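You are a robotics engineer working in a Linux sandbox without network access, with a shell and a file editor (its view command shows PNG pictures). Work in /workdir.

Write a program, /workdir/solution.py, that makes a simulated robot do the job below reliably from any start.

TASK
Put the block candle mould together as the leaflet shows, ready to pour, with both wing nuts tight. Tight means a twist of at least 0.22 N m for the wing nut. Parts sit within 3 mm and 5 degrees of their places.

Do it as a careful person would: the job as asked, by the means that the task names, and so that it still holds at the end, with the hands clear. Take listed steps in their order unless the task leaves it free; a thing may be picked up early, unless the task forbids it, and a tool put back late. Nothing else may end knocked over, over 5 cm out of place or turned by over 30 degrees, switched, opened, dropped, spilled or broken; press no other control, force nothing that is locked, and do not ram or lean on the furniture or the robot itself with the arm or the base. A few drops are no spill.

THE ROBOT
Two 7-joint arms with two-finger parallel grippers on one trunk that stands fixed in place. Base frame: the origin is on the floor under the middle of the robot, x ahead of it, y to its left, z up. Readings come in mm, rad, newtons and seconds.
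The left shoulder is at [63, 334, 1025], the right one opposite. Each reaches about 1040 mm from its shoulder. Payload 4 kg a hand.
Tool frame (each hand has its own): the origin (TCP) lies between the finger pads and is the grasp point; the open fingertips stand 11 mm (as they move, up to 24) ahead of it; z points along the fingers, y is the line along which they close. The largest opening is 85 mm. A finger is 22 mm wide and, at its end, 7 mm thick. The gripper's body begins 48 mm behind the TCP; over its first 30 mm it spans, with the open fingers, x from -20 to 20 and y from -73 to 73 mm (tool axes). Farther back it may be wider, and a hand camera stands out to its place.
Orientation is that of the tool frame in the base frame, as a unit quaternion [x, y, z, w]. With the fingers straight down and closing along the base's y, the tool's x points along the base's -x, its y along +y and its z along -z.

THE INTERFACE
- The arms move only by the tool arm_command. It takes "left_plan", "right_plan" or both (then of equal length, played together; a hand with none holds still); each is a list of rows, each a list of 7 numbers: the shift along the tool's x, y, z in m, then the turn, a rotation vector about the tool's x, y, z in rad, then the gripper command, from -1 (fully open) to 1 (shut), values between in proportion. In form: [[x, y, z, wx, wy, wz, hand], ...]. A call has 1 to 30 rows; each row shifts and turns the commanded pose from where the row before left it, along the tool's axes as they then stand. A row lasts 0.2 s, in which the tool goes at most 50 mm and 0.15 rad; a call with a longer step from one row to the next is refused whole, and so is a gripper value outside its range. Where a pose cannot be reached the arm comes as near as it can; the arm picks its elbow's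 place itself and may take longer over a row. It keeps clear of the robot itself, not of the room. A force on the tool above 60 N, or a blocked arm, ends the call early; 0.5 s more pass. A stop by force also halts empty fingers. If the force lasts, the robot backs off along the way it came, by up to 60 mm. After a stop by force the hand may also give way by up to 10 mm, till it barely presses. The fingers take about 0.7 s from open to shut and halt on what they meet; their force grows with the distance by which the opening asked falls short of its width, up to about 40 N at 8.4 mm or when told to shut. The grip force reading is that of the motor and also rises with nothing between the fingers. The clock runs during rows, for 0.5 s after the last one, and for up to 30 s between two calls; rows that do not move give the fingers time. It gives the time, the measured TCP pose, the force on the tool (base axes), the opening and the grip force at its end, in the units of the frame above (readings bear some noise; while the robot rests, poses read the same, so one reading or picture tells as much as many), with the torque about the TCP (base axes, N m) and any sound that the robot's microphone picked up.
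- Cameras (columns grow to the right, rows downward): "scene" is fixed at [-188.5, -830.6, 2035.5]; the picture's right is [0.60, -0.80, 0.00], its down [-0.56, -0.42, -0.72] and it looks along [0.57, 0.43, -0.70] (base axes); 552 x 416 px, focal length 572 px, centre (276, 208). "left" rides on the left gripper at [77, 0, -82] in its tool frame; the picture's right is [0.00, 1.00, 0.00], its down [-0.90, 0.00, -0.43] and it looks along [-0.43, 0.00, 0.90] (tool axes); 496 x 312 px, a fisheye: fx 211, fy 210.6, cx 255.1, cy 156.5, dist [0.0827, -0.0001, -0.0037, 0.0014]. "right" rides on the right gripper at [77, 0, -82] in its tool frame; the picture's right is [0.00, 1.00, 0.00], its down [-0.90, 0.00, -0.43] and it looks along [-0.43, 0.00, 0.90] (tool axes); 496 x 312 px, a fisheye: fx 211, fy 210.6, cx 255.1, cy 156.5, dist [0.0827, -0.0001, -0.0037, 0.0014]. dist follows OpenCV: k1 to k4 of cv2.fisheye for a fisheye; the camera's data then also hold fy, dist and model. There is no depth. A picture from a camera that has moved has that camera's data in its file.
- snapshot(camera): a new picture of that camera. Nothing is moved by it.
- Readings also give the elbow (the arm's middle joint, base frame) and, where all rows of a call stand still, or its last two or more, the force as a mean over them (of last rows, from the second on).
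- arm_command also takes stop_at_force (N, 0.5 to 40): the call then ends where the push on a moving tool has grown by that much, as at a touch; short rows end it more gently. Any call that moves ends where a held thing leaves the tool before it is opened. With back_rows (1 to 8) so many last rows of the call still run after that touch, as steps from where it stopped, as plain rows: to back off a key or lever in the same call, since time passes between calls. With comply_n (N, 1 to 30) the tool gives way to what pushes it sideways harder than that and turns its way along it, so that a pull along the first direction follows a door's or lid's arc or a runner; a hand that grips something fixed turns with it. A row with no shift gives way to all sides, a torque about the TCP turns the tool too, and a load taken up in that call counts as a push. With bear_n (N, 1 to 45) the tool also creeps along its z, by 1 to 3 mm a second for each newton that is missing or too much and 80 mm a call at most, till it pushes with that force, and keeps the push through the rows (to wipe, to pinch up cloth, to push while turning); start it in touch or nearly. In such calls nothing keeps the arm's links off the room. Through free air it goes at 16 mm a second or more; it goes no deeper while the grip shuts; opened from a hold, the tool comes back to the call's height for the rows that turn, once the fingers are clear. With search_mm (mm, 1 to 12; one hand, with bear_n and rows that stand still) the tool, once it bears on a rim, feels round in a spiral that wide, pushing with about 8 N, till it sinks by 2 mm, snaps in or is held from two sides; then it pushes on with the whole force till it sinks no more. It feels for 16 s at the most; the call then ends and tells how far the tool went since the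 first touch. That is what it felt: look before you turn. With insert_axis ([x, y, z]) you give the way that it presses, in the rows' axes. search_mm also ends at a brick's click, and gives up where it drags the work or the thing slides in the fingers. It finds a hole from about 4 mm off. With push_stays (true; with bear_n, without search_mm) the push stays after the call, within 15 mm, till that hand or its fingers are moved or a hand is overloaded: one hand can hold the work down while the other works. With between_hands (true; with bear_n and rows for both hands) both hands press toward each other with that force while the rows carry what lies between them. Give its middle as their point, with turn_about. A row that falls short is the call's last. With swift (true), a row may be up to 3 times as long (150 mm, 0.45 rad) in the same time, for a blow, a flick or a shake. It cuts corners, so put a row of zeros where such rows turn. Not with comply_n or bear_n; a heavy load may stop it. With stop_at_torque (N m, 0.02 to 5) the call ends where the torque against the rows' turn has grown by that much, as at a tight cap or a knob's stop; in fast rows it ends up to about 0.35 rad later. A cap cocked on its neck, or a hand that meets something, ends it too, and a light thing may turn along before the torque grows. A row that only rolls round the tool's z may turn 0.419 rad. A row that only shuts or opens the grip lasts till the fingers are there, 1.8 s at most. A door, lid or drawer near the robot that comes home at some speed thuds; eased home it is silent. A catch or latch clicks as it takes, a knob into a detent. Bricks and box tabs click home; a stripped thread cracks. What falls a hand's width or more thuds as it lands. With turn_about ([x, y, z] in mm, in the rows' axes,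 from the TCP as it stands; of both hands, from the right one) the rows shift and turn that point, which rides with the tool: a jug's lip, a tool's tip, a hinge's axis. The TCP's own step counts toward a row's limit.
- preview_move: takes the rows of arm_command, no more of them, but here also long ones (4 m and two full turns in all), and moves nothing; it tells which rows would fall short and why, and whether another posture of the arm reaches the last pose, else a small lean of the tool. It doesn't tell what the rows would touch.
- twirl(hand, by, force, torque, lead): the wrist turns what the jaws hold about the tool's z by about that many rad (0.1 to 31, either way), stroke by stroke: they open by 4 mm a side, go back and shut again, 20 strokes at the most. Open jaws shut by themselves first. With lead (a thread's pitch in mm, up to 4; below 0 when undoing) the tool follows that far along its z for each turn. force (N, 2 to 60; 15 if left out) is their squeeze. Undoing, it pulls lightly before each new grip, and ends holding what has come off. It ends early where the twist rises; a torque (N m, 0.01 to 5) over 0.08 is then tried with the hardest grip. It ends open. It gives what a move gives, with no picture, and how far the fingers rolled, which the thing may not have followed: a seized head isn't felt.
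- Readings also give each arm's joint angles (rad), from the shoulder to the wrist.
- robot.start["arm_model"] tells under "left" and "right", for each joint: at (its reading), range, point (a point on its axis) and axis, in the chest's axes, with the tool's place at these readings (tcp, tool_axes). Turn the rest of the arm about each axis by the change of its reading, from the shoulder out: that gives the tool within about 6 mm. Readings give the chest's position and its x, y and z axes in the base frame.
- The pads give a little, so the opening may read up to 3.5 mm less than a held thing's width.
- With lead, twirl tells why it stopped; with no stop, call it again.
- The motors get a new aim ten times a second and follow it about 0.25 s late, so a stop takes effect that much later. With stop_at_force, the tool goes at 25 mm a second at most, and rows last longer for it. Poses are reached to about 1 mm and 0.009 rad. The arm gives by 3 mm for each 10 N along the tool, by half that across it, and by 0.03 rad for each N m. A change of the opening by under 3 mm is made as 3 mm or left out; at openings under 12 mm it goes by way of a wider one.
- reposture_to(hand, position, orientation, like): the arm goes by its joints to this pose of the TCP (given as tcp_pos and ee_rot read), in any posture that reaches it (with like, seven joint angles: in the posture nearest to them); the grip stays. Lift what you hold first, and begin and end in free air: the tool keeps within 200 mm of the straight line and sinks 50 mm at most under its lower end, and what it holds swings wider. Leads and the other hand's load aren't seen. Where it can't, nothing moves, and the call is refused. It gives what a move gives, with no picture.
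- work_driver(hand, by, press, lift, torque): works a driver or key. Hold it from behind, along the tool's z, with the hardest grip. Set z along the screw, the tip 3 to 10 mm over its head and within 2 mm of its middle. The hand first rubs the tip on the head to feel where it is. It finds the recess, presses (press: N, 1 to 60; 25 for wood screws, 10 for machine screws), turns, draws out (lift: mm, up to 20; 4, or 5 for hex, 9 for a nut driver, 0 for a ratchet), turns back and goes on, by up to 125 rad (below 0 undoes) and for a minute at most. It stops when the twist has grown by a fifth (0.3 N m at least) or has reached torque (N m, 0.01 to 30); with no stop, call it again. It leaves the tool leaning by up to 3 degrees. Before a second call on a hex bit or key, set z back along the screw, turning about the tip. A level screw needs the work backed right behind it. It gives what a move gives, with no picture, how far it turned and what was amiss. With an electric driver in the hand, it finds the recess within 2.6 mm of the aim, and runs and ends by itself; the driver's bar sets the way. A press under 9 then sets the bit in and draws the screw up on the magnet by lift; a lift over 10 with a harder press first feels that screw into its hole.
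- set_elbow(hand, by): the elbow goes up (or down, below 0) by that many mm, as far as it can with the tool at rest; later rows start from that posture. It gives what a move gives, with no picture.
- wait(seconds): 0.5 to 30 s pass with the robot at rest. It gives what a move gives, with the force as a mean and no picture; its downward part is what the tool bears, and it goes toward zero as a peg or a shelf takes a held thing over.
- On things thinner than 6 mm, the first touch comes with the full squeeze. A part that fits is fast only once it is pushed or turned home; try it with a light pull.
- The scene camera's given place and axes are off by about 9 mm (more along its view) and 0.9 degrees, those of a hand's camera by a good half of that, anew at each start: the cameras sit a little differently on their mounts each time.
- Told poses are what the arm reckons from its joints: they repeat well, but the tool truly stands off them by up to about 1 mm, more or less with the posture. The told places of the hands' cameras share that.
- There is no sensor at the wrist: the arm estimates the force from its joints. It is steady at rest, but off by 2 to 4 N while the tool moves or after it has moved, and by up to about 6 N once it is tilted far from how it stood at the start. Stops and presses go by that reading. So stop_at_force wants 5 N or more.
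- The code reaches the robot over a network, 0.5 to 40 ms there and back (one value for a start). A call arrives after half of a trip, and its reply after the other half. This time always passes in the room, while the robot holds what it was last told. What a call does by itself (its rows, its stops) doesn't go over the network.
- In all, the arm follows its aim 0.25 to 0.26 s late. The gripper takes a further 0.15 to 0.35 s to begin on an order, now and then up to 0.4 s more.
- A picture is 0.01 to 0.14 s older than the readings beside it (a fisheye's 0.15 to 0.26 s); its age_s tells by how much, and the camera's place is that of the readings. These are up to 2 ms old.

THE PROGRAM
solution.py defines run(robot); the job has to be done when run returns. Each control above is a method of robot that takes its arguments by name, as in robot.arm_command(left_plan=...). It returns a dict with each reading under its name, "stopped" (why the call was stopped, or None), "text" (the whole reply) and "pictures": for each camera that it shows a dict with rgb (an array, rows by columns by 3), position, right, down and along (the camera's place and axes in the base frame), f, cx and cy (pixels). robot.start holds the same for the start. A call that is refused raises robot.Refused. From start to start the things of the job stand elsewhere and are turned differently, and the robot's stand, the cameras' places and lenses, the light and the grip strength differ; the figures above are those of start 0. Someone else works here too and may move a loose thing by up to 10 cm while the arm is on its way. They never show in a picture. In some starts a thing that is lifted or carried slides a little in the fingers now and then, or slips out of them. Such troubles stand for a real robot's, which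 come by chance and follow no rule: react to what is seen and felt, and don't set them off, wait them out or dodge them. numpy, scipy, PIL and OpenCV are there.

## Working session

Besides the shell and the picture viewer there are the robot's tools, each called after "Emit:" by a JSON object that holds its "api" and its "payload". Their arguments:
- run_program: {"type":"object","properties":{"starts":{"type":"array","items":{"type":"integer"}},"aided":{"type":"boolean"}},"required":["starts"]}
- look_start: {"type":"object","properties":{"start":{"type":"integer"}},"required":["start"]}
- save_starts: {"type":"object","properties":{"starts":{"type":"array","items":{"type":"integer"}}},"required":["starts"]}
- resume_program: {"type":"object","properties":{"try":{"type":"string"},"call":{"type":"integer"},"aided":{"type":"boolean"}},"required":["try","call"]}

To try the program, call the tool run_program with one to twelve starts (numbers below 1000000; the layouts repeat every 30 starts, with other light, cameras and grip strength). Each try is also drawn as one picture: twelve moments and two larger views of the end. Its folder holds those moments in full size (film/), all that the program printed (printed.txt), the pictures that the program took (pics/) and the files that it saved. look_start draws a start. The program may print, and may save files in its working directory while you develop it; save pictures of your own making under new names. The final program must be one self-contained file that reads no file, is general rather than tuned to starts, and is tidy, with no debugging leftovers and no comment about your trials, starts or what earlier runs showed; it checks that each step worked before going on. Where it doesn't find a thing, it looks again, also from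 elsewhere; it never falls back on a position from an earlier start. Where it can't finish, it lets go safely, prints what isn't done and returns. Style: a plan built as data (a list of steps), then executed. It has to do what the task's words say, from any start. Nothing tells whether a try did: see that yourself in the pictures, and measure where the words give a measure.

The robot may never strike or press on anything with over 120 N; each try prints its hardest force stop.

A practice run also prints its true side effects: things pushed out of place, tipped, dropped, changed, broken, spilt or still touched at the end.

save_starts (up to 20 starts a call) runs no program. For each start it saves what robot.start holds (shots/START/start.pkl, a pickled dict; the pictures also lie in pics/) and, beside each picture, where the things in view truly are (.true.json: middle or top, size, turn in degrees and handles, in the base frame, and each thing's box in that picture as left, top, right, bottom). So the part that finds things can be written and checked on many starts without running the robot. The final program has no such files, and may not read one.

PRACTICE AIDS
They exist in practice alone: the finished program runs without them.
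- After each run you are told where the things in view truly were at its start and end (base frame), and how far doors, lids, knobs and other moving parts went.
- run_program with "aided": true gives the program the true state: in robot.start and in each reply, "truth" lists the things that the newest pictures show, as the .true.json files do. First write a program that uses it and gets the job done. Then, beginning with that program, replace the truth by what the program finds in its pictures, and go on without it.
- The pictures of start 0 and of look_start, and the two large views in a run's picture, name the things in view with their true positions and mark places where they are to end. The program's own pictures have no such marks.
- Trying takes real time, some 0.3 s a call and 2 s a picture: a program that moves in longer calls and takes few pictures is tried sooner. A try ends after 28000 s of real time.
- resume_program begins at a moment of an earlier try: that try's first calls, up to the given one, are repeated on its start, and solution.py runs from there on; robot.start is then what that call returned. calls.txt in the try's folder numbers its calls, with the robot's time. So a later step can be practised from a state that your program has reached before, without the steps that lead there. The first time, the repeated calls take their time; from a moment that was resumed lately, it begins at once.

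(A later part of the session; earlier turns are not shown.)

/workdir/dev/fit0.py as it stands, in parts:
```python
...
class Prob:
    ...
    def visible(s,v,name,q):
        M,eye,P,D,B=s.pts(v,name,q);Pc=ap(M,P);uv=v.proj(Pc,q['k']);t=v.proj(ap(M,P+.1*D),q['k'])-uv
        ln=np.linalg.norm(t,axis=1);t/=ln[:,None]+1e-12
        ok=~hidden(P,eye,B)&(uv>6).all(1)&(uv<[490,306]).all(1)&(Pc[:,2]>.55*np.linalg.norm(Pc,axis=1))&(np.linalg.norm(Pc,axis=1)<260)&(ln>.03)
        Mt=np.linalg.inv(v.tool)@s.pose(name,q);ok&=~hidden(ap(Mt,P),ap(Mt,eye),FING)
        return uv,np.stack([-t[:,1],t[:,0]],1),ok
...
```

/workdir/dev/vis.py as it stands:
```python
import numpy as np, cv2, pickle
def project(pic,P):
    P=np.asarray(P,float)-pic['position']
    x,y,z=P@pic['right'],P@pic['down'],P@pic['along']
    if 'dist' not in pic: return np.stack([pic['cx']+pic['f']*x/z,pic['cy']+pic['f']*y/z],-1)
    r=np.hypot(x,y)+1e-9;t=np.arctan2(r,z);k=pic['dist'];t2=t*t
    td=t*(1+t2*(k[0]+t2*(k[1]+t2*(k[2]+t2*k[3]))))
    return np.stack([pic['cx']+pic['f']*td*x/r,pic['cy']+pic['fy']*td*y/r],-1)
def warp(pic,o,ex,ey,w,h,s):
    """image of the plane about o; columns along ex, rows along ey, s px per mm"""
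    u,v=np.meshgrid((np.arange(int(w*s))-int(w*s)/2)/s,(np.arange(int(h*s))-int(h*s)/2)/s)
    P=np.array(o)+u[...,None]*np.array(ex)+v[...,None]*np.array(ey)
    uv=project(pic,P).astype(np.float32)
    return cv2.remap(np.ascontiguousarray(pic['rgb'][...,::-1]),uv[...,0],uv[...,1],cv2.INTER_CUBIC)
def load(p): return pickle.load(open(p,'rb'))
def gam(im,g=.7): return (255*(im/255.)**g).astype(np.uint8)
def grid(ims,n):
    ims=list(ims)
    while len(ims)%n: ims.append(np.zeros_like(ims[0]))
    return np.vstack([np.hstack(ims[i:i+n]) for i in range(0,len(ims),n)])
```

View /workdir/view/a.png

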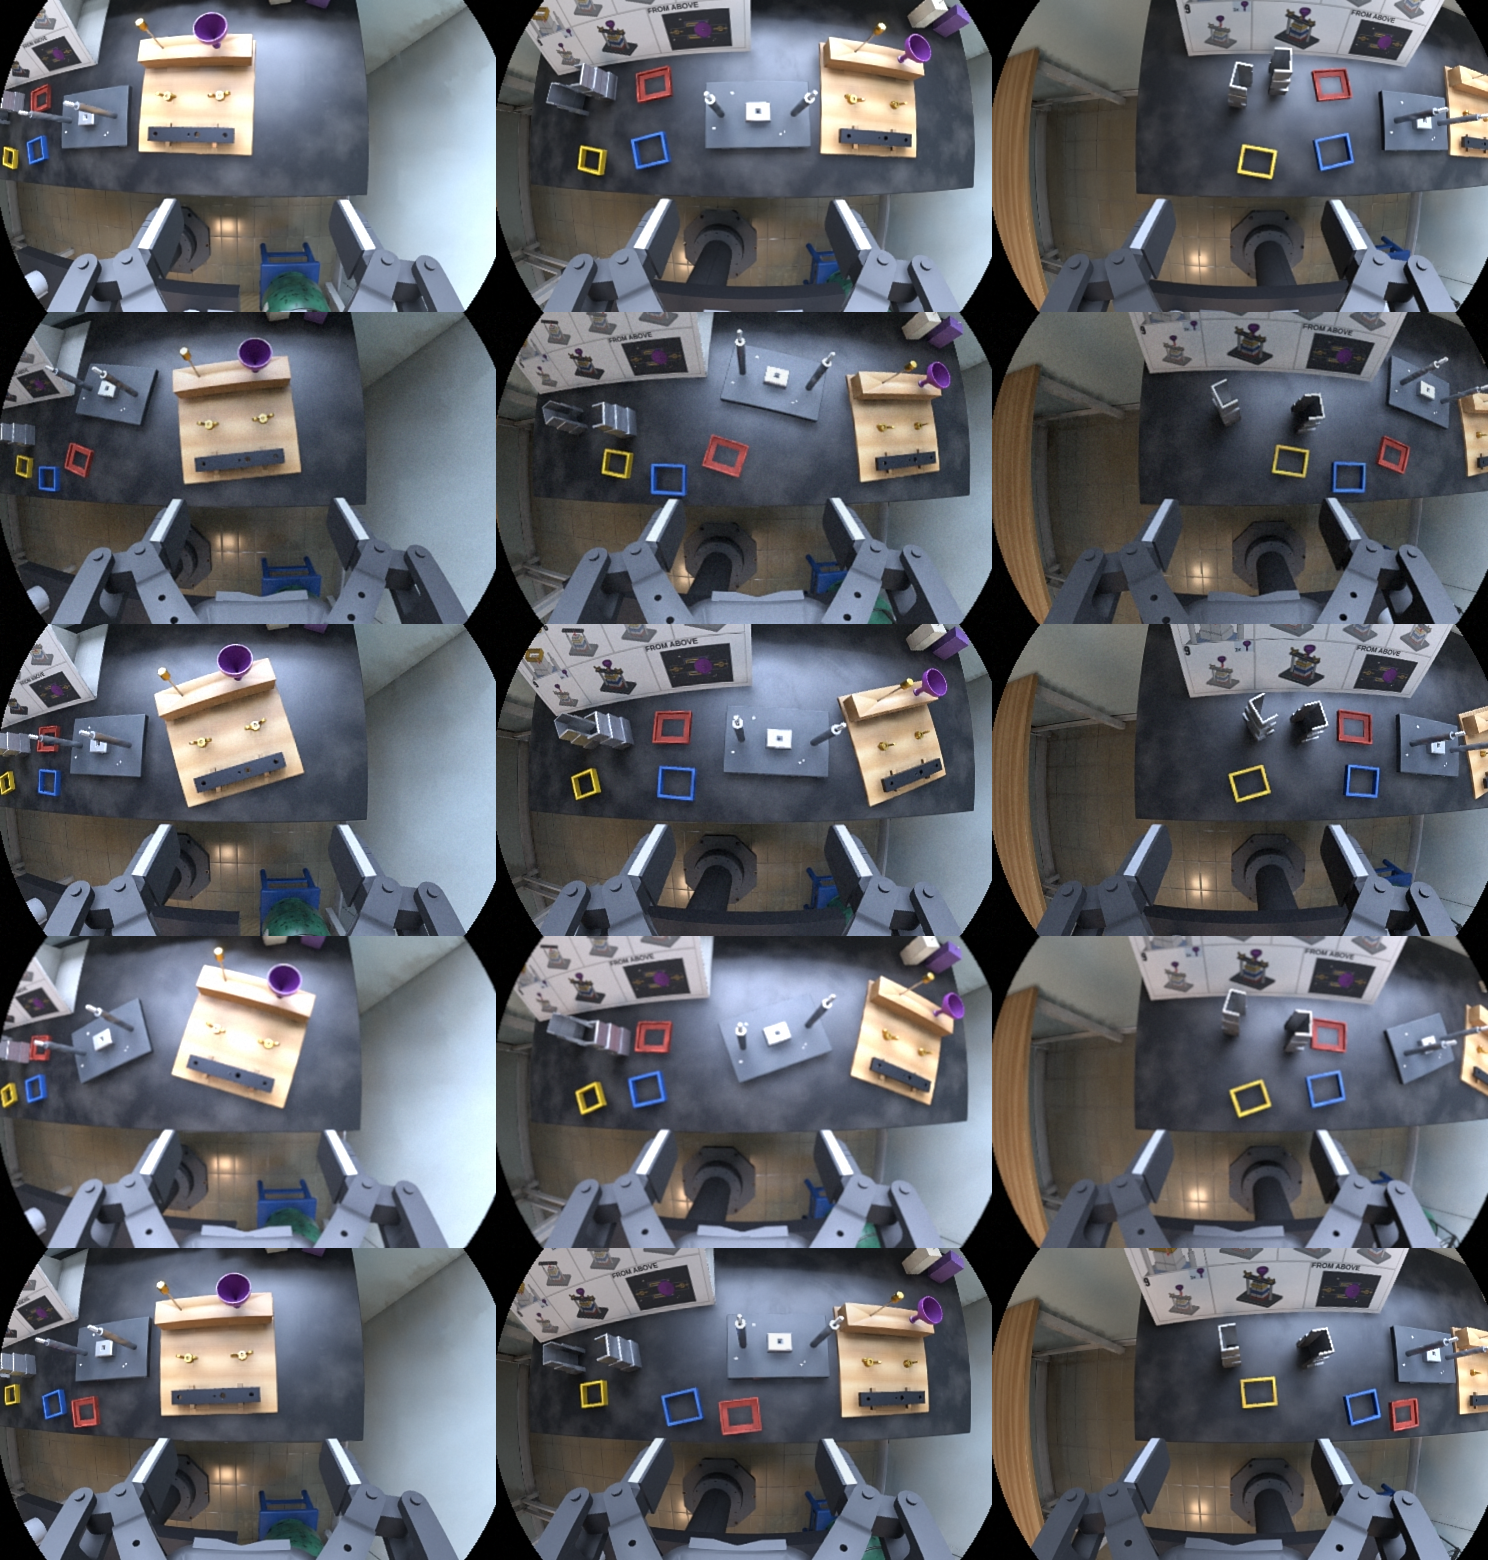

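```bash
cd /workdir; cat dev/m1.py | head -50; echo ------; sed -n 1,45p dev/m2.py; python3 -c "
import pickle
for i in (1,2):
    q=pickle.load(open(f'dev/par{i}.pkl','rb'));print({k:round(float(v),2) for k,v in q.items() if '_' not in k})" | tail -1
```

```text
import sys;sys.path.insert(0,'dev')
from fit0 import *
def band(n):
    def f(q,eye):
        a,b,c,d=[q[f'{n}.{k}'] for k in 'ABCD']
        return srect(a,b,14)+srect(c,d,14)+srect(a,b,0)+srect(c,d,0),frame(a,b,c,d,0,14)
    return f
def seal(q,eye):
    a,b,c,d,e,f,h=[q[f'seal.{k}'] for k in 'ABCDEFH']
    return srect(a,b,12)+srect(e,f,h)+srect(a,b,0)+srect(e,f,0)+srect(c,d,h),frame(a,b,c,d,0,12)+frame(a,b,e,f,0,h)
def base(q,eye):
    h,a,b,t,L,r,S,s,c=[q[f'base.{k}'] for k in 'HABTLRSsc']
    E=srect(170,110,h,12)+srect(a-2*c,b-2*c,t)+srect(a,b,t-q['base.cz'])+srect(a,b,h)+srect(q['base.o'],q['base.o'],t,3)
    E+=[seg((i*a/2,j*b/2,h),(i*a/2,j*b/2,t-2),3) for i in(-1,1) for j in(-1,1)]
    B=[box(-85,85,-55,55,0,h),box(-a/2,a/2,-b/2,b/2,0,t-q['base.cz']),box(-a/2+c,a/2-c,-b/2+c,b/2-c,0,t)]
    for k in(-1,1):
        E+=sil(k*L,0,h,S,r,eye,12)+circ(k*L,0,S,r)+sil(k*L,0,S,133,s,eye,4)
        B+=[box(k*L-r*.7,k*L+r*.7,-r*.7,r*.7,0,S),box(k*L-2.1,k*L+2.1,-2.1,2.1,0,133)]
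    return E,B
def bridge(q,eye):
    L,r,f,rf,rp=[q[f'bridge.{k}'] for k in ['L','r','f','rf','rp']]
    return srect(144,24,10,12)+circ(L,0,10,r)+circ(-L,0,10,r)+circ(f,0,10,rf)+circ(0,0,10,rp,8),[box(-72,72,-12,12,0,10)]
par={'k':1};sig={'k':.01}
for s in['left','right']:
    for i in range(6): par[f'{s}{i}']=0;sig[f'{s}{i}']=4 if i<3 else .5
for n,p in {'base':(617,-214,900,-74),'seal':(665,-46,900,-88),'wide':(571,-14.4,900,-107.4),'narrow':(558,77,900,-73),'bridge':(577,-455,916,-91)}.items():
    for k,v,sg in zip('xyza',p,(1,1,.5,.5)): par[f'{n}.{k}']=v;sig[f'{n}.{k}']=sg
dims={'wide':dict(A=62,B=52,C=52,D=42),'narrow':dict(A=56,B=46,C=46,D=36),'seal':dict(A=64,B=54,C=58,D=48,E=40.5,F=30.5,H=3),
'base':dict(H=12,A=39.5,B=29.5,T=26,L=58,R=6,S=112,s=3,c=1.5,cz=2,o=10),'bridge':dict(L=58,r=3.6,f=13.5,rf=4.5,rp=2)}
for n,d in dims.items():
    for k,v in d.items(): par[f'{n}.{k}']=v;sig[f'{n}.{k}']=3
models={'wide':band('wide'),'narrow':band('narrow'),'seal':seal,'base':base,'bridge':bridge}
if __name__=='__main__':
  for usetool in(False,True):
    views=[V(f,usetool) for f in sorted(glob.glob('runs/005_start4/*.pkl'))];views=[v for v in views if v.side=='right']
    P=Prob(views,models,par,sig);P.par['right0']=4.5;P.par['right1']=2
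    cam=[f'right{i}' for i in range(6)];poses=[f'{n}.{k}' for n in models for k in 'xyza'];dd=[f'{n}.{k}' for n in dims for k in dims[n]]
    for R in(8,6,4): P.step(R,cam)
    for R in(3,3): P.step(R,cam+poses)
    for R in(3,2,2): P.step(R,cam+poses+dd+['k'])
    vv=[f'{v.name}_{i}' for v in views for i in range(3)]
    for k in vv: P.par[k]=P.prior[k]=0;P.sig[k]=.5
    for R in(2,1.5,1.5): P.step(R,cam+poses+dd+['k']+vv)
    print({k:round(float(v),3) for k,v in P.par.items() if '_' not in k and 'left' not in k})
    print(np.array([P.par[k] for k in vv]).reshape(-1,3).T)
    pickle.dump(P.par,open(f'dev/par{int(usetool)}.pkl','wb'))
  cv2.imwrite('view/a.png',grid([P.draw(v,3,(120,10,390,250)) for v in views if v.name in('base0','rod0','rod1','seal1')],2))
------
import sys;sys.path.insert(0,'dev')
from m1 import *
def U(xo,xi,yo,yi,z,inner=True):
    E=[seg((0,yo,z),(xo,yo,z),5),seg((0,-yo,z),(xo,-yo,z),5),seg((xo,-yo,z),(xo,yo,z))]
    if inner:E+=[seg((0,yi,z),(xi,yi,z),5),seg((0,-yi,z),(xi,-yi,z),5),seg((xi,-yi,z),(xi,yi,z))]
    return E
def half(q,eye):
    g=lambda k:q['half.'+k];xi,yi=g('xi'),g('yi');E=[];B=[];z0=0
    for i,z1 in enumerate([g('z1'),g('z2'),90]):
        xo,yo=g(f'x{i}'),g(f'y{i}')
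        E+=U(xo,xi,yo,yi,z1-g('c')*(1 if i<2 else .5),False)
        if i==2:E+=U(xo,xi,yo,yi,z1)[3:]
        E+=U(xo,xi,yo,yi,z0,i==0)
        for k in(-1,1): E+=[seg((xo,k*yo,z0),(xo,k*yo,z1),5),seg((0,k*yo,z0),(0,k*yo,z1),5),seg((0,k*yi,z0),(0,k*yi,z1),5)]
        zz=z1-g('c')*(1 if i<2 else .5)
        B+=[box(0,xo,yi,yo,0,zz),box(0,xo,-yo,-yi,0,zz),box(xi,xo,-yo,yo,0,zz)];z0=z1
    return E,B
views=[V(f,True) for f in sorted(glob.glob('runs/006_start4/*.pkl'))];views=[v for v in views if v.side=='right' and not v.name.startswith('own')]
p1=pickle.load(open('dev/par1.pkl','rb'));p1={k:v for k,v in p1.items() if '_' not in k}
md={k:models[k] for k in['base','seal','narrow']};md['halfa']=half;md['halfb']=half
for n,(x,y,a) in{'halfa':(683,57,-67),'halfb':(569,157,102)}.items():
    for k,v,sg in zip('xyza',(x-14*np.cos(np.radians(a))+1,y-14*np.sin(np.radians(a)),900,a),(1,1,.3,.5)): par[f'{n}.{k}']=p1[f'{n}.{k}']=v;sig[f'{n}.{k}']=sg
hd=dict(xi=20.2,yi=15.2,x0=28.5,y0=23.5,x1=26,y1=21,x2=23,y2=18,z1=27,z2=60,c=1)
for k,v in hd.items(): par['half.'+k]=p1['half.'+k]=v;sig['half.'+k]=3
bd=dict(H=14,A=39.5,B=29.5,T=30,L=58,R=6,S=109,s=3,c=1.5,cz=3,o=10)
for k,v in bd.items(): par['base.'+k]=p1['base.'+k]=v
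P=Prob(views,md,par,sig);P.par=p1;p1['k']=1
cam=[f'right{i}' for i in range(6)];poses=[f'{n}.{k}' for n in md for k in 'xyza'];dd=[f'{n}.{k}' for n in ['base','seal','narrow'] for k in dims[n]]+['half.'+k for k in hd]
for R in(3,3,2): P.step(R,cam+poses)
for R in(3,2,2): P.step(R,cam+poses+dd)
vv=[f'{v.name}_{i}' for v in views for i in range(3)]
for k in vv: P.par[k]=P.prior[k]=0;P.sig[k]=.5
for R in(2,1.5,1.5): P.step(R,cam+poses+dd+vv)
print({k:round(float(v),2) for k,v in P.par.items() if '_' not in k and 'left' not in k and 'bridge' not in k})
print(np.array([P.par[k] for k in vv]).reshape(-1,3).std(0))
pickle.dump(P.par,open(f'dev/par2.pkl','wb'))
cv2.imwrite('view/a.png',grid([P.draw(v,4,(190,40,320,220)) for v in views if v.name in('base0','half1','half2','halfb0','halfb2','rod0')],3))
def fixed(v):
    C=P.cam(v,P.par);p=dict(v.pic);p.update(position=C[:3,3],right=C[:3,0],down=C[:3,1],along=C[:3,2]);return p
def side(name,c,z,w,h,s,yaw=None,off=0):
    v=[v for v in views if v.name==name][0];p=fixed(v);d=np.array(c)-p['position'][:2];d/=np.linalg.norm(d)
    ex=np.array([d[1],-d[0],0]) if yaw is None else np.array([np.cos(np.radians(yaw)),np.sin(np.radians(yaw)),0])
    im=gam(warp(p,np.array([*c,z])+off*np.array([-ex[1],ex[0],0]),ex,[0,0,-1],w,h,s),.75);H,W=im.shape[:2]
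    for x in range(-100,101,5):
        for y in range(-100,101,5): cv2.drawMarker(im,(int(W/2+x*s),int(H/2+y*s)),(0,255,0) if x or y else (0,0,255),0,7 if x%10==0 and y%10==0 else 2)
{'k': 1.0, 'left0': 0.0, 'left1': 0.0, 'left2': 0.0, 'left3': 0.0, 'left4': 0.0, 'left5': 0.0, 'right0': 6.5, 'right1': 0.89, 'right2': 0.83, 'right3': -0.16, 'right4': -0.41, 'right5': -0.14, 'base.x': 617.98, 'base.y': -214.26, 'base.z': 900.11, 'base.a': -74.33, 'seal.x': 665.13, 'seal.y': -45.5, 'seal.z': 899.87, 'seal.a': -87.68, 'wide.x': 571.99, 'wide.y': -14.33, 'wide.z': 900.06, 'wide.a': -107.43, 'narrow.x': 557.76, 'narrow.y': 77.78, 'narrow.z': 899.68, 'narrow.a': -72.59, 'bridge.x': 578.23, 'bridge.y': -454.76, 'bridge.z': 915.53, 'bridge.a': -90.79, 'wide.A': 61.36, 'wide.B': 51.95, 'wide.C': 52.93, 'wide.D': 44.23, 'narrow.A': 55.99, 'narrow.B': 45.87, 'narrow.C': 47.76, 'narrow.D': 37.42, 'seal.A': 63.9, 'seal.B': 52.97, 'seal.C': 58.39, 'seal.D': 49.35, 'seal.E': 40.91, 'seal.F': 32.0, 'seal.H': 4.28, 'base.H': 14.99, 'base.A': 39.01, 'base.B': 28.97, 'base.T': 31.84, 'base.L': 58.24, 'base.R': 6.01, 'base.S': 110.2, 'base.s': 3.04, 'base.c': 1.5, 'base.cz': 2.37, 'base.o': 9.45, 'bridge.L': 57.99, 'bridge.r': 3.63, 'bridge.f': 13.28, 'bridge.rf': 4.47, 'bridge.rp': 1.84, 'halfa.x': 677.74, 'halfa.y': 71.14, 'halfa.z': 899.99, 'halfa.a': -66.71, 'halfb.x': 571.82, 'halfb.y': 143.64, 'halfb.z': 900.03, 'halfb.a': 102.41, 'half.xi': 20.17, 'half.yi': 15.2, 'half.x0': 28.64, 'half.y0': 23.61, 'half.x1': 26.12, 'half.y1': 21.23, 'half.x2': 23.05, 'half.y2': 18.19, 'half.z1': 28.06, 'half.z2': 61.74, 'half.c': 0.89}
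```

```bash
cd /workdir; python3 - <<'E'
import sys;sys.path.insert(0,'dev')
from vis import *
ims=[]
for n,P in [('006_start4/half0',(683,57,960)),('006_start4/half1',(683,57,960)),('006_start4/halfb1',(569,157,960)),('005_start4/wide0',(571,-14,907)),('005_start4/seal0',(665,-46,907)),('005_start4/bridge0',(577,-455,921))]:
    d=load('runs/'+n+'.pkl');p=d['pic'];u,v=np.int32(project(p,P));u=np.clip(u,75,420);v=np.clip(v,70,242)
    im=gam(cv2.resize(p['rgb'][v-70:v+70,u-75:u+75,::-1],None,fx=3.4,fy=3.4,interpolation=cv2.INTER_CUBIC),.8);cv2.putText(im,n,(5,20),0,.6,(0,255,0),2);ims.append(im)
cv2.imwrite('view/a.png',grid(ims,3))
E
```

```text
(no output)
```

View /workdir/view/a.png

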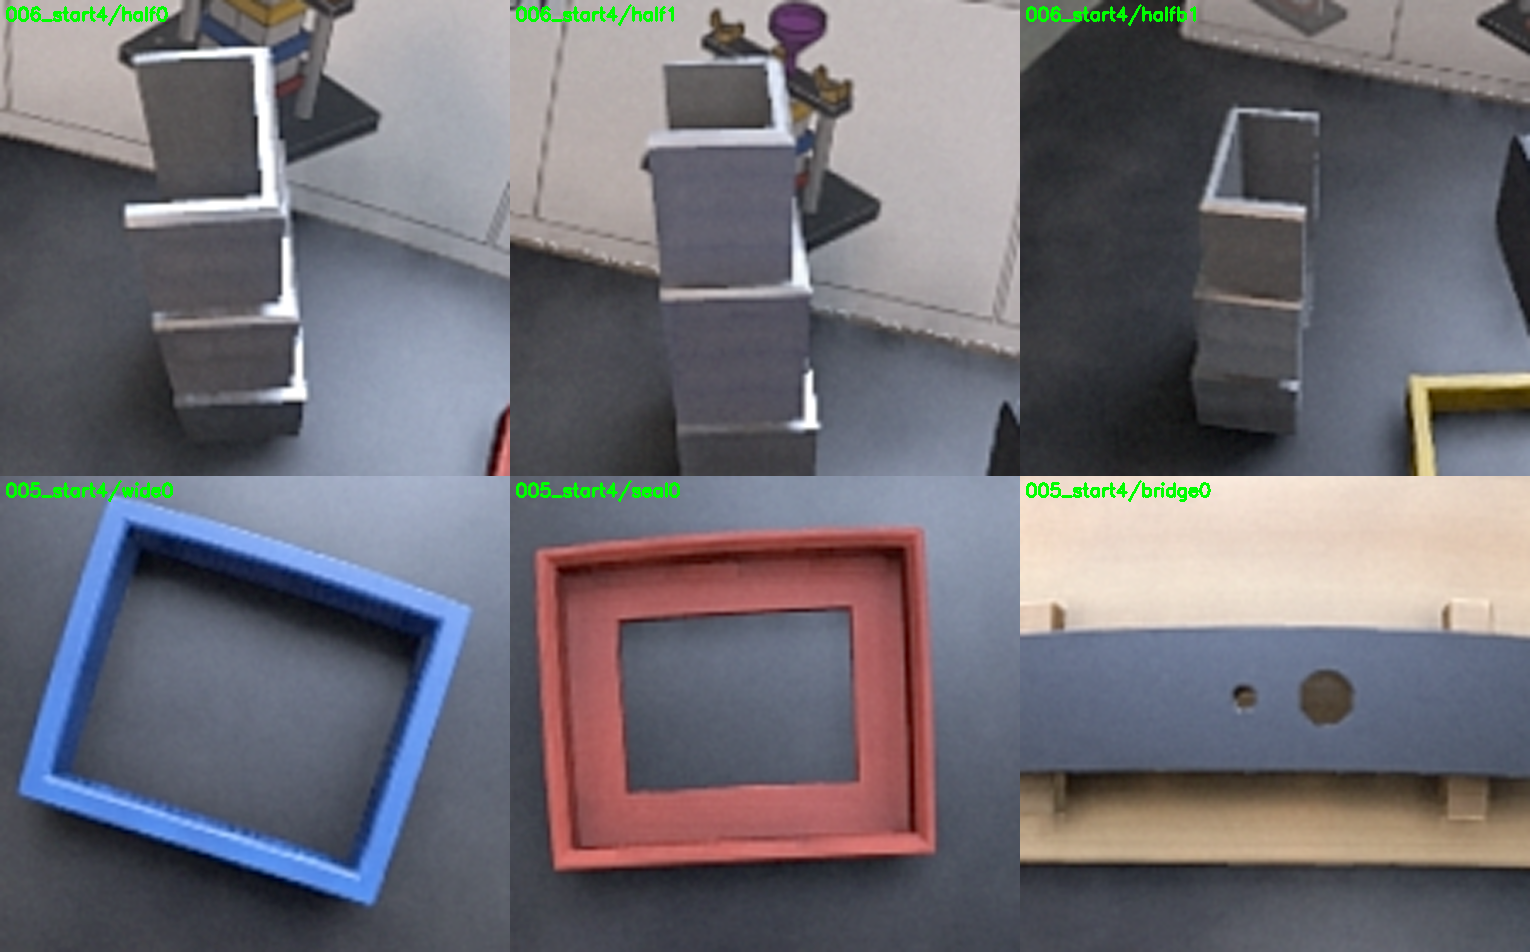

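```bash
mkdir -p /workdir/src; cd /workdir/src; cat > a_geometry.py <<'E'
"""Put the block candle mould together with the right arm and its hand camera.

Lengths are in mm, angles in degrees, and poses are 4 x 4 matrices.  Every part is
described by a model of its edges and solids.  The models are fitted to the pictures,
both where the parts stand and while they are held, and they also decide which grip
has room.  PLAN, at the end of the file, lists the steps in the leaflet's order.
"""
from dataclasses import dataclass, field, replace
from itertools import product
from typing import Callable, Optional

import cv2
import numpy as np
from scipy.spatial.transform import Rotation

TABLE = 900.0


class Trouble(Exception):
    """A step can't be finished."""


class Slipped(Trouble):
    """The part is no longer in the fingers."""


# ---------------------------------------------------------------------- geometry

def frame(x=0.0, y=0.0, z=0.0, yaw=0.0):
    return twist([x, y, z, 0, 0, yaw])


def twist(six):
    """Pose from a shift and a rotation vector; also takes a list of these."""
    six = np.asarray(six, float)
    pose = np.zeros(six.shape[:-1] + (4, 4))
    pose[..., :3, :3] = Rotation.from_rotvec(six[..., 3:], degrees=True).as_matrix()
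    pose[..., :3, 3] = six[..., :3]
    pose[..., 3, 3] = 1
    return pose


def difference(start, end):
    """Shift and rotation vector that lead from one pose to another, in the first one's axes."""
    step = np.linalg.inv(start) @ end
    return np.r_[step[:3, 3], Rotation.from_matrix(step[:3, :3]).as_rotvec(degrees=True)]


def apply(pose, points):
    return np.asarray(points, float) @ np.swapaxes(pose[..., :3, :3], -1, -2) + pose[..., None, :3, 3]


def raised(pose, height):
    return frame(z=height) @ pose


def heading(pose):
    return np.degrees(np.arctan2(pose[1, 0], pose[0, 0]))


def tilt(pose):
    return np.degrees(np.arccos(np.clip(pose[2, 2], -1, 1)))


def wrapped(angle, period=360):
    return (angle + period / 2) % period - period / 2


def pointing(yaw, lean):
    """Tool with its fingers down, leaning towards the direction yaw, its camera on that side."""
    return frame(yaw=yaw) @ twist([0, 0, 0, 0, -lean, 0]) @ np.diag([1.0, -1.0, -1.0, 1.0])


def box(x0, x1, y0, y1, z0, z1):
    return np.sort(np.array([[x0, y0, z0], [x1, y1, z1]], float), axis=0)


def skin(boxes, spacing):
    """Points on the faces of some boxes."""
    points = []
    for low, high in boxes:
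        axes = [np.linspace(a, b, int(np.ceil((b - a) / spacing)) + 1) for a, b in zip(low, high)]
        grid = np.stack(np.meshgrid(*axes), -1).reshape(-1, 3)
        points.append(grid[((grid == low) | (grid == high)).any(1)])
    return np.vstack(points)


def distance(points, boxes):
    """Least distance between any of the points and any of the boxes."""
    outside = np.maximum(boxes[:, :1] - points, points - boxes[:, 1:]).clip(0)
    return np.sqrt((outside ** 2).sum(2).min())


def screened(points, eye, boxes):
    """Which of the points are hidden from the eye by the boxes."""
    ray = eye - points
    ray[np.abs(ray) < 1e-9] = 1e-9
    a, b = (boxes[:, :1] + 0.15 - points) / ray, (boxes[:, 1:] - 0.15 - points) / ray
    enter, leave = np.minimum(a, b).max(2), np.maximum(a, b).min(2)
    return ((leave > enter.clip(0)) & (enter < 1)).any(0)

E
cat > b_shapes.py <<'E'

# ------------------------------------------------------------------------ shapes
# An edge is a set of rows (x, y, z, and the edge's direction there).  A shape's origin
# is at its foot, and its x runs along the line of the two rods when it is in place.

def line(*corners, spacing=3.0):
    rows = []
    for a, b in zip(np.array(corners[:-1], float), np.array(corners[1:], float)):
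        length = np.linalg.norm(b - a)
        count = int(np.clip(round(length / spacing), 1, 24))
        along = 0.06 + 0.88 * (np.arange(count)[:, None] + 0.5) / count
        rows.append(np.hstack([a + (b - a) * along, np.tile((b - a) / length, (count, 1))]))
    return np.vstack(rows)


def oblong(x, y, z, spacing=3.0):
    return line((x, y, z), (-x, y, z), (-x, -y, z), (x, -y, z), (x, y, z), spacing=spacing)


def bracket(x, y, z):
    return line((0, y, z), (x, y, z), (x, -y, z), (0, -y, z))


def circle(x, radius, z):
    angle = np.linspace(0, 2 * np.pi, int(np.clip(3 * radius, 8, 40)), endpoint=False)
    cos, sin, zero = np.cos(angle), np.sin(angle), 0 * angle
    return np.stack([x + radius * cos, radius * sin, z + zero, -sin, cos, zero], 1)


def walls(x, y, wall, z0, z1, x0=None):
    """The four walls of a ring, or the three of a half that begins at x0."""
    start = -x if x0 is None else x0
    ends = [box(k * x, k * (x - wall), -y, y, z0, z1) for k in ((1, -1) if x0 is None else (1,))]
    return ends + [box(start, x, k * y, k * (y - wall), z0, z1) for k in (1, -1)]


def column(x, radius, z0, z1):
    wide, narrow = 0.92 * radius, 0.39 * radius
    return [box(x - wide, x + wide, -narrow, narrow, z0, z1), box(x - narrow, x + narrow, -wide, wide, z0, z1),
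            box(x - 0.7 * radius, x + 0.7 * radius, -0.7 * radius, 0.7 * radius, z0, z1)]


def red(r, g, b):
    return (r - np.maximum(g, b)) / (r + 25)


def blue(r, g, b):
    return (b - r) / (b + 25)


def yellow(r, g, b):
    return (np.minimum(r, g) - b - 0.7 * np.abs(r - g)) / (g + 25)


def purple(r, g, b):
    return (np.minimum(r, b) - g) / (b + 25)


def pale(r, g, b):
    return np.sqrt(np.minimum(np.minimum(r, g), b) / 255)


def wooden(r, g, b):
    return np.clip((2 * r - b) / 255 - 0.5, 0, 0.6)


def dark(r, g, b):
    return 1 - r / 255


@dataclass
class Shape:
    edges: list              # sharp edges
    solids: list             # boxes that fill it
    paint: Callable          # how strongly a pixel has its colour
    inside: list             # points that show this colour from above ...
    outside: list            # ... and points beside them that don't
    contrast: float          # least difference in paint between the two
    period: float = 180      # it looks the same after this turn; 0 if it is round
    posts: tuple = ()        # upright cylinders (x, radius, foot, top) that show an outline
    cell: float = 1.5        # step of the search for it

    def __post_init__(self):
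        self.edges, self.inside, self.outside = (np.vstack(rows) for rows in (self.edges, self.inside, self.outside))
        self.solids = np.array(self.solids)
        self.skin = skin(self.solids, 6)

    def outline(self, eye):
        """The sharp edges, and the sides of the posts as they are seen from the eye."""
        rows = [self.edges]
        for x, radius, foot, top in self.posts:
            bearing = np.arctan2(eye[1], eye[0] - x)
            spread = np.arccos(min(radius / np.hypot(eye[1], eye[0] - x), 0.99))
            for angle in (bearing - spread, bearing + spread):
                side = x + radius * np.cos(angle), radius * np.sin(angle)
                rows.append(line((*side, foot), (*side, top), spacing=5))
        return np.vstack(rows)


def base_shape():
    rods = (-ROD, ROD)
    return Shape(
        edges=[oblong(85, 55, 15.5, 7), oblong(18.2, 13.2, 32), oblong(19.7, 14.7, 29.6), oblong(19.7, 14.7, 16),
               oblong(4.75, 4.75, 32), *(circle(x, 6, 110) for x in rods)],
        solids=[box(-85, 85, -55, 55, 0, 15.5), box(-19.7, 19.7, -14.7, 14.7, 0, 29.6),
                box(-18.2, 18.2, -13.2, 13.2, 0, 32),
                *(b for x in rods for b in column(x, 6, 0, 110) + column(x, 3, 110, 133))],
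        posts=[p for x in rods for p in ((x, 6, 16, 110), (x, 3, 110, 132))],
        paint=pale, contrast=0.15,
        inside=[oblong(16, 11, 32, 6), *(circle(x, 1.5, 132) for x in rods)],
        outside=[oblong(25, 20, 32, 8), *(circle(x, 9, 132)[::3] for x in rods)])


def seal_shape(squeeze=(1, 1)):
    """The seal is soft, and shrinks along the line on which it is gripped."""
    kx, ky = squeeze
    return Shape(
        edges=[oblong(32 * kx, 27 * ky, z) for z in (0, 11.6)] + [oblong(20.5 * kx, 15.5 * ky, z) for z in (0, 4)],
        solids=walls(32 * kx, 27 * ky, 2.8, 0, 11.6) + walls(32 * kx, 27 * ky, 11.5 * min(squeeze), 0, 4),
        paint=red, contrast=0.15,
        inside=[oblong(29 * kx, 24 * ky, 8, 6), oblong(24 * kx, 19 * ky, 8, 8)],
        outside=[oblong(37 * kx, 32 * ky, 8, 7), oblong(15 * kx, 10 * ky, 8, 6)])


def half_shape():
    edges, solids, foot = [bracket(20.2, 15.2, 0), bracket(20.2, 15.2, 90)], [], 0
    for x, y, top in ((28.5, 23.5, 27.2), (26, 21, 61), (23, 18, 89.5)):
        edges += [bracket(x, y, foot), bracket(x, y, top)]
        edges += [line((a, k * b, foot), (a, k * b, top), spacing=6)
                  for a, b in ((x, y), (0, y), (0, 15.2)) for k in (1, -1)]
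        solids += walls(x, y, y - 15.2, 0, top, x0=0)
        foot = top + 0.9
    return Shape(edges, solids, paint=pale, contrast=0.02, period=360, cell=1.0,
                 inside=[bracket(21.6, 16.6, 90)], outside=[bracket(17.6, 12.6, 90), bracket(25.6, 20.6, 90)[::2]])


def band_shape(x, y, paint):
    return Shape(edges=[oblong(x - k, y - k, z) for k in (0, 4) for z in (0, 14)], solids=walls(x, y, 4, 0, 14),
                 paint=paint, contrast=0.12, inside=[oblong(x - 2, y - 2, 13, 5)],
                 outside=[oblong(x + 6, y + 6, 13, 8), oblong(x - 11, y - 11, 13, 8)])


def bridge_shape():
    return Shape(
        edges=[oblong(72, 12, 10, 4), oblong(72, 12, 0, 6), circle(-ROD, 3.6, 10), circle(ROD, 3.6, 10),
               circle(0, 1.85, 10), circle(POUR, 4.5, 10)],
        solids=[box(-72, 72, -12, 12, 0, 10)], paint=dark, contrast=0.15,
        inside=[oblong(68, 8, 10, 8)], outside=[oblong(78, 18, 10, 8)])


def nut_shape():
    wing = ((5.5, 10), (13, 21), (16, 21), (18, 18), (17.5, 13), (7, 3))
    return Shape(
        edges=[circle(0, 6.8, 10), circle(0, 3, 10), circle(0, 7, 0),
               *(line(*((k * x, y, z) for x, z in wing)) for k in (1, -1) for y in (1.5, -1.5))],
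        solids=column(0, 7, 0, 10) + [box(k * a, k * b, -1.5, 1.5, z0, z1) for k in (1, -1)
                                      for a, b, z0, z1 in ((7, 10, 6, 12), (10, 13, 9, 16.5), (13, 16.5, 12.5, 20.5))],
        posts=[(0, 7, 0, 10)], paint=yellow, contrast=0.04, cell=1.0,
        inside=[circle(0, 5.5, 9), *(line((k * 8, 0, 10), (k * 17, 0, 18), spacing=1.5) for k in (1, -1))],
        outside=[circle(0, 12, 9)[np.abs(circle(0, 12, 9)[:, 1]) > 6]])


def pin_shape():
    return Shape(edges=[circle(0, 5.3, 112.5), circle(0, 5.5, 97), circle(0, 1.3, 0.5)],
                 solids=column(0, 5.5, 97, 112.5) + column(0, 1.4, 0.5, 97), posts=[(0, 5.5, 97, 112), (0, 1.5, 0, 97)],
                 paint=yellow, contrast=0.08, period=0, cell=1.0,
                 inside=[circle(0, 3.5, 110), circle(0, 3.5, 102)], outside=[circle(0, 12, 106)])


def funnel_shape():
    return Shape(edges=[circle(0, 22, 67), circle(0, 22, 57), circle(0, 6, 15), circle(0, 4, 0)],
                 solids=column(0, 22, 57, 67) + column(0, 13, 46, 57) + column(0, 4, 0, 46), posts=[(0, 4, 0, 35)],
                 paint=purple, contrast=0.1, period=0,
                 inside=[circle(0, 19, 66), circle(0, 10, 66)], outside=[circle(0, 26, 66)])


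def rack_shape():
    return Shape(edges=[oblong(100, 100, 8, 8), line((-100, 52, 44), (100, 52, 44), spacing=8),
                        line((-100, 88, 44), (100, 88, 44), spacing=8)],
                 solids=[box(-100, 100, -100, 100, 0, 8), box(-100, 100, 52, 88, 0, 44)],
                 paint=wooden, contrast=0.15, cell=3.0,
                 inside=[oblong(94, 94, 8, 20)], outside=[oblong(108, 108, 8, 20)])


def leaflet_shape():
    def across(x, z):
        return x, 0.51 * z, z
    return Shape(edges=[line(across(-210, 130), across(-210, 2), across(210, 2), across(210, 130), spacing=10)],
                 solids=[box(-212, 212, 0.51 * z - 2, 170, z, z + 15) for z in range(0, 270, 15)],
                 paint=pale, contrast=0.1, period=360, cell=3.0,
                 inside=[line(across(-204, 60), across(-204, 8), across(204, 8), across(204, 60), spacing=25)],
                 outside=[line((-220, 30, 60), (-220, -10, 8), (220, -10, 8), (220, 30, 60), spacing=25)])


ROD = 58.0       # from the middle of the base to each rod
POUR = 13.3      # from the middle of the bridge to the hole for the funnel

E
cat > c_vision.py <<'E'

# ------------------------------------------------------------------------ vision

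CAMERA = frame(77, 0, -82) @ twist([0, 0, 0, 0, -25.5, 0]) @ frame(yaw=90)
CAMERA_PLAY = (6, 6, 6, 0.6, 0.6, 0.6)
ARM_PLAY = 0.35


def fingertip(opening):
    """How far the fingertips stand ahead of the TCP."""
    return np.sqrt(57.5 ** 2 - (opening / 2 - 5.7) ** 2) - 33


def finger_boxes(opening):
    half, tip = opening / 2, fingertip(opening)
    rows = ((11, half, half + 7, tip - 38, tip), (11, half + 7, half + 13.5, tip - 44, tip - 6),
            (19.5, half + 1, half + 33, tip - 57, tip - 44), (19.5, 0, 71, -92, min(tip - 54, -49)),
            (19.5, half / 2, half + 33, -60, tip - 52))
    return np.array([box(-x, x, k * y0, k * y1, z0, z1) for x, y0, y1, z0, z1 in rows for k in (1, -1)])


@dataclass(eq=False)
class Part:
    name: str
    shape: Shape
    levels: tuple = (0,)                   # heights over the table at which it may rest
    pose: Optional[np.ndarray] = None      # in the base frame; in the tool frame while it is held
    held: bool = False
    seated: bool = False


class View:
    """A picture of the hand camera, with the tool's pose and opening when it was taken."""

    def __init__(self, picture, tool, opening):
        self.lens = {key: picture[key] for key in ("f", "fy", "cx", "cy", "dist")}
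        self.image = np.asarray(picture["rgb"], np.float32)
        self.tool, self.fingers = tool, finger_boxes(opening)
        smooth = cv2.GaussianBlur(self.image, (0, 0), 0.7)
        across, down = (cv2.Sobel(smooth, -1, k, 1 - k, scale=1 / 8) for k in (1, 0))
        self.slopes = np.dstack([(across * across).sum(2), 2 * (across * down).sum(2), (down * down).sum(2)])

    def project(self, points):
        """Pixels of points that are given in the camera's frame."""
        lens, radius = self.lens, np.hypot(points[..., 0], points[..., 1]) + 1e-9
        angle = np.arctan2(radius, points[..., 2])
        bent = angle * np.polyval([*lens["dist"][::-1], 1], angle * angle) / radius
        return np.stack([lens["cx"] + lens["f"] * bent * points[..., 0],
                         lens["cy"] + lens["fy"] * bent * points[..., 1]], -1)

    def covers(self, pixels):
        middle = np.array([self.lens["cx"], self.lens["cy"]])
        return ((pixels > 3) & (pixels < np.array(self.image.shape[1::-1]) - 4)).all(-1) & (
            np.linalg.norm(pixels - middle, axis=-1) < 1.05 * self.lens["f"])

    def normals(self, points, directions):
        along = self.project(points + 0.1 * directions) - self.project(points)
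        length = np.linalg.norm(along, axis=-1, keepdims=True) + 1e-12
        return along[..., ::-1] * (-1, 1) / length, length[..., 0] * 10

    def nearest_edges(self, pixels, normals, span):
        """Offset along each normal to the likeliest edge within span pixels, and its strength."""
        steps = np.arange(-span - 1, span + 1.01, 0.25)
        probes = pixels[:, None] + steps[:, None] * normals[:, None]
        profile = sum(sample(self.image, probes + k * normals[:, None, ::-1] * (-1, 1), cv2.INTER_CUBIC)
                      for k in (-1, 0, 1)) / 3
        slope, steps = np.linalg.norm(profile[:, 4:] - profile[:, :-4], axis=2), steps[3:-3]
        before, here, after = slope[:, :-2], slope[:, 1:-1], slope[:, 2:]
        merit = np.sqrt(here) * (here >= before) * (here >= after) * np.exp(-(steps / span) ** 2)
        best = np.arange(len(pixels)), merit.argmax(1)
        bend = np.minimum(before[best] - 2 * here[best] + after[best], -1e-6)
        offset = steps[best[1]] + np.clip(0.125 * (before[best] - after[best]) / bend, -0.2, 0.2)
        return offset, here[best] * (merit[best] > 0)


def sample(image, pixels, mode=cv2.INTER_LINEAR):
    return cv2.remap(image, pixels.astype(np.float32), None, mode, borderMode=cv2.BORDER_REPLICATE)


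class Vision:
    """Finds parts in views, and learns how the camera truly sits on the hand."""

    def __init__(self, parts):
        self.parts, self.mount = parts, CAMERA

    def from_camera(self, view, part, pose):
        return np.linalg.inv(self.mount if part.held else view.tool @ self.mount) @ pose

    def in_sight(self, view, part, pose, points):
        """Which of a part's points are hidden by neither the fingers nor any part."""
        seen = self.from_camera(view, part, pose)
        points = apply(seen, points)
        clear = view.covers(view.project(points))
        screens = [(np.linalg.inv(self.mount), view.fingers), (seen, part.shape.solids)]
        screens += [(self.from_camera(view, other, other.pose), other.shape.solids)
                    for other in self.parts if other is not part and other.pose is not None]
        for place, solids in screens:
            back = np.linalg.inv(place)
            clear &= ~screened(apply(back, points), back[:3, 3], solids)
        return clear

    def visible_edges(self, view, part, pose):
        """Points on the edges that show in a view, with the edges' normals in the picture."""
        seen = self.from_camera(view, part, pose)
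        edges = part.shape.outline(np.linalg.inv(seen)[:3, 3])
        normals, stretch = view.normals(apply(seen, edges[:, :3]), edges[:, 3:] @ seen[:3, :3].T)
        keep = self.in_sight(view, part, pose, edges[:, :3]) & (stretch > 0.15)
        return edges[keep, :3], normals[keep]

    def plan_map(self, views, paint, grid, height):
        """The views' mean paint on a level plane; a view counts most where it looks straight down."""
        points = np.dstack([grid, np.full(grid.shape[:2], height)])
        total, weights = 0, 0
        for view in views:
            camera = view.tool @ self.mount
            seen = apply(np.linalg.inv(camera), points)
            pixels = view.project(seen)
            weight = view.covers(pixels) * ((camera[2, 3] - height) / np.linalg.norm(seen, axis=2)) ** 4 + 1e-9
            colour = paint(*view.image.transpose(2, 0, 1)).clip(0)
            total, weights = total + weight * sample(colour, pixels), weights + weight
        return np.float32(total / np.maximum(weights, 0.01))

    def guesses(self, part, views, area, level, count):
        """Upright poses within an area (x0, x1, y0, y1) at which the part's colour pattern shows best."""
        shape, cell = part.shape, part.shape.cell
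        marks = np.vstack([shape.inside, shape.outside])[:, :3]
        signs = np.r_[[1 / len(shape.inside)] * len(shape.inside), [-1 / len(shape.outside)] * len(shape.outside)]
        radius = np.hypot(*marks.T[:2]).max()
        rim = int(radius / cell) + 2
        rows, columns = int((area[1] - area[0]) / cell), int((area[3] - area[2]) / cell)
        grid = (np.dstack(np.mgrid[-rim:rows + rim, -rim:columns + rim]) * cell + (area[0], area[2]))
        heights = np.round(marks[:, 2] / 4) * 4
        maps = {z: self.plan_map(views, shape.paint, grid, TABLE + level + z) for z in set(heights)}
        yaws = np.arange(0, shape.period or 1, min(8, np.degrees(1.5 * cell / radius)))
        best, best_yaw = np.full((rows, columns), -1, np.float32), np.zeros((rows, columns))
        for yaw in yaws:
            score = np.zeros_like(best)
            shifts = np.round(apply(frame(yaw=yaw), marks)[:, :2] / cell).astype(int) + rim
            for (i, j), z, sign in zip(shifts, heights, signs):
                score = cv2.scaleAdd(maps[z][i:i + rows, j:j + columns], sign, score)
            best_yaw[score > best] = yaw
            best = np.maximum(best, score)
        found = []
        while len(found) < count and best.max() > shape.contrast:
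            i, j = np.unravel_index(best.argmax(), best.shape)
            found.append(frame(area[0] + i * cell, area[2] + j * cell, TABLE + level, best_yaw[i, j]))
            best[max(i - 5, 0):i + 6, max(j - 5, 0):j + 6] = -1
        return found

    def sweep(self, part, views, pose, moves):
        """Of some small moves of the pose, the one that puts the part's edges on the picture's."""
        poses, total = pose @ twist(moves), np.zeros(len(moves))
        for view in views:
            points, normals = self.visible_edges(view, part, pose)
            if len(points):
                slopes = sample(view.slopes, view.project(apply(self.from_camera(view, part, poses), points)))
                x, y = normals.T
                strength = np.sqrt((slopes * np.stack([x * x, x * y, y * y], 1)).sum(2).clip(0))
                total += (strength / (strength + 12)).sum(1)
        return poses[total.argmax()]

    def fit(self, part, views, pose, play, spans=(2.5, 1.5, 1.5), prior=None, calibrate=False):
        """Least-squares fit of the part's edges.  play tells how far each of its six freedoms
        may be expected to differ from the prior.  To calibrate, the camera's mount is fitted too."""
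        prior = pose if prior is None else prior
        spread = np.r_[play, np.multiply(CAMERA_PLAY, calibrate), [ARM_PLAY * (len(views) > 1)] * 3 * len(views)]
        stiffness = 1 / np.maximum(spread, 1e-4) ** 2
        for span in spans:
            rows = [self.misfits(part, view, pose, span, k, len(views)) for k, view in enumerate(views)]
            slopes, errors, trust = (np.concatenate(column) for column in zip(*rows))
            drift = np.r_[difference(prior, pose), difference(CAMERA, self.mount) * calibrate, np.zeros(3 * len(views))]
            step = np.zeros(len(spread))
            for _ in range(8):
                weight = trust / (1 + ((errors - slopes @ step) / (0.25 * span)) ** 2)
                step = np.linalg.solve(slopes.T @ (weight[:, None] * slopes) + np.diag(stiffness),
                                       slopes.T @ (weight * errors) - stiffness * drift)
            pose = pose @ twist(step[:6])
            if calibrate:
                self.mount = self.mount @ twist(step[6:12])
        return pose

    def misfits(self, part, view, pose, span, index, count):
        """For each edge point: how its pixel moves with the unknowns, how far off it is, and its weight."""
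        points, normals = self.visible_edges(view, part, pose)
        slopes = np.zeros((len(points), 12 + 3 * count))
        if not len(points):
            return slopes, np.zeros(0), np.zeros(0)
        seen = self.from_camera(view, part, pose)
        placed = apply(seen, points)
        pixels = view.project(placed)
        errors, strength = view.nearest_edges(pixels, normals, span)
        pull = np.stack([((view.project(placed + 0.01 * e) - pixels) * normals).sum(1) * 100 for e in np.eye(3)], 1)
        own = pull @ seen[:3, :3]
        slopes[:, :12] = np.hstack([own, np.radians(np.cross(points, own)), -pull, np.radians(np.cross(pull, placed))])
        slopes[:, 12 + 3 * index:15 + 3 * index] = pull
        return slopes, errors, np.clip((strength - 4) / 20, 0, 1)

    def match(self, part, views, pose):
        """Share of the part's visible edges that the pictures confirm; 0 if too few are visible."""
        hits = []
        for view in views:
            _, errors, trust = self.misfits(part, view, pose, 1.5, 0, 1)
            hits.extend((np.abs(errors) < 0.8) * np.minimum(2 * trust, 1))
        return np.mean(hits) if len(hits) >= 12 else 0.0

    def colour(self, part, views, pose):
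        """Mean paint on the part less that beside it, as a multiple of the least that is expected."""
        means = []
        for marks in (part.shape.inside, part.shape.outside):
            values = []
            for view in views:
                pixels = view.project(apply(self.from_camera(view, part, pose), marks[:, :3]))
                values.extend(part.shape.paint(*sample(view.image, pixels[None])[0].T).clip(0)[view.covers(pixels)])
            means.append(np.mean(values) if values else 0.0)
        return (means[0] - means[1]) / part.shape.contrast

E
cat > /workdir/dev/off.py <<'E'
"""offline access to the program's modules"""
import glob,pickle,sys,types,numpy as np,cv2
np.set_printoptions(suppress=True,precision=2,linewidth=200)
code=''.join(open(f).read() for f in sorted(glob.glob('/workdir/src/[a-y]_*.py')))
S=types.ModuleType('sol');sys.modules['sol']=S;exec(compile(code,'sol','exec'),S.__dict__)
globals().update({k:v for k,v in S.__dict__.items() if not k.startswith('__')})
def loadview(f):
    d=pickle.load(open(f,'rb'));T=np.eye(4);T[:3,:3]=d['R'];T[:3,3]=d['p'];v=View(d['pic'],T,d['w']);v.truth=d.get('truth');v.name=f;v.d=d;return v
def gam(im,g=.75): return (255*(np.clip(im,0,255)/255.)**g).astype(np.uint8)
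def grid(ims,n):
    ims=list(ims)
    while len(ims)%n: ims.append(np.zeros_like(ims[0]))
    return np.vstack([np.hstack(ims[i:i+n]) for i in range(0,len(ims),n)])
def draw(V,v,items,f=4,size=(100,100),centre=None,txt=''):
    """items: (part,pose) pairs"""
    im=gam(cv2.resize(v.image[...,::-1],None,fx=f,fy=f,interpolation=cv2.INTER_CUBIC));c=None
    for k,(part,pose) in enumerate(items):
        P,n=V.visible_edges(v,part,pose);uv=v.project(apply(V.from_camera(v,part,pose),P))
        if c is None: a=v.project(apply(V.from_camera(v,part,pose),part.shape.edges[:,:3]));c=(a.min(0)+a.max(0))/2
        for p in uv: cv2.circle(im,tuple(np.int32(np.round(((p+.5)*f-.5)*16))),18,[(0,255,0),(0,0,255),(255,0,255),(255,255,0)][k%4],-1,cv2.LINE_AA,4)
    if centre is not None: c=centre
    x=int(np.clip(c[0]-size[0]/2,0,496-size[0]));y=int(np.clip(c[1]-size[1]/2,0,312-size[1]))
    im=im[int(y*f):int(y*f)+int(size[1]*f),int(x*f):int(x*f)+int(size[0]*f)].copy();cv2.putText(im,txt,(4,16),0,.5,(0,255,255),1,cv2.LINE_AA);return im
E
cd /workdir; python3 - <<'E'
import sys;sys.path.insert(0,'dev')
from off import *
d=pickle.load(open('runs/017_start100/sv0.pkl','rb'));p=d['pic']
C=np.eye(4);C[:3,:3]=np.array([p['right'],p['down'],p['along']]).T;C[:3,3]=p['position']
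v=loadview('runs/017_start100/sv0.pkl');print(difference(v.tool@CAMERA,C));print(pointing(0,25).round(2))
E
```

```text
[-0.39  0.48 -0.18  0.09 -0.07 -0.09]
[[ 0.91  0.    0.42  0.  ]
 [ 0.   -1.    0.    0.  ]
 [ 0.42  0.   -0.91  0.  ]
 [ 0.    0.    0.    1.  ]]
```

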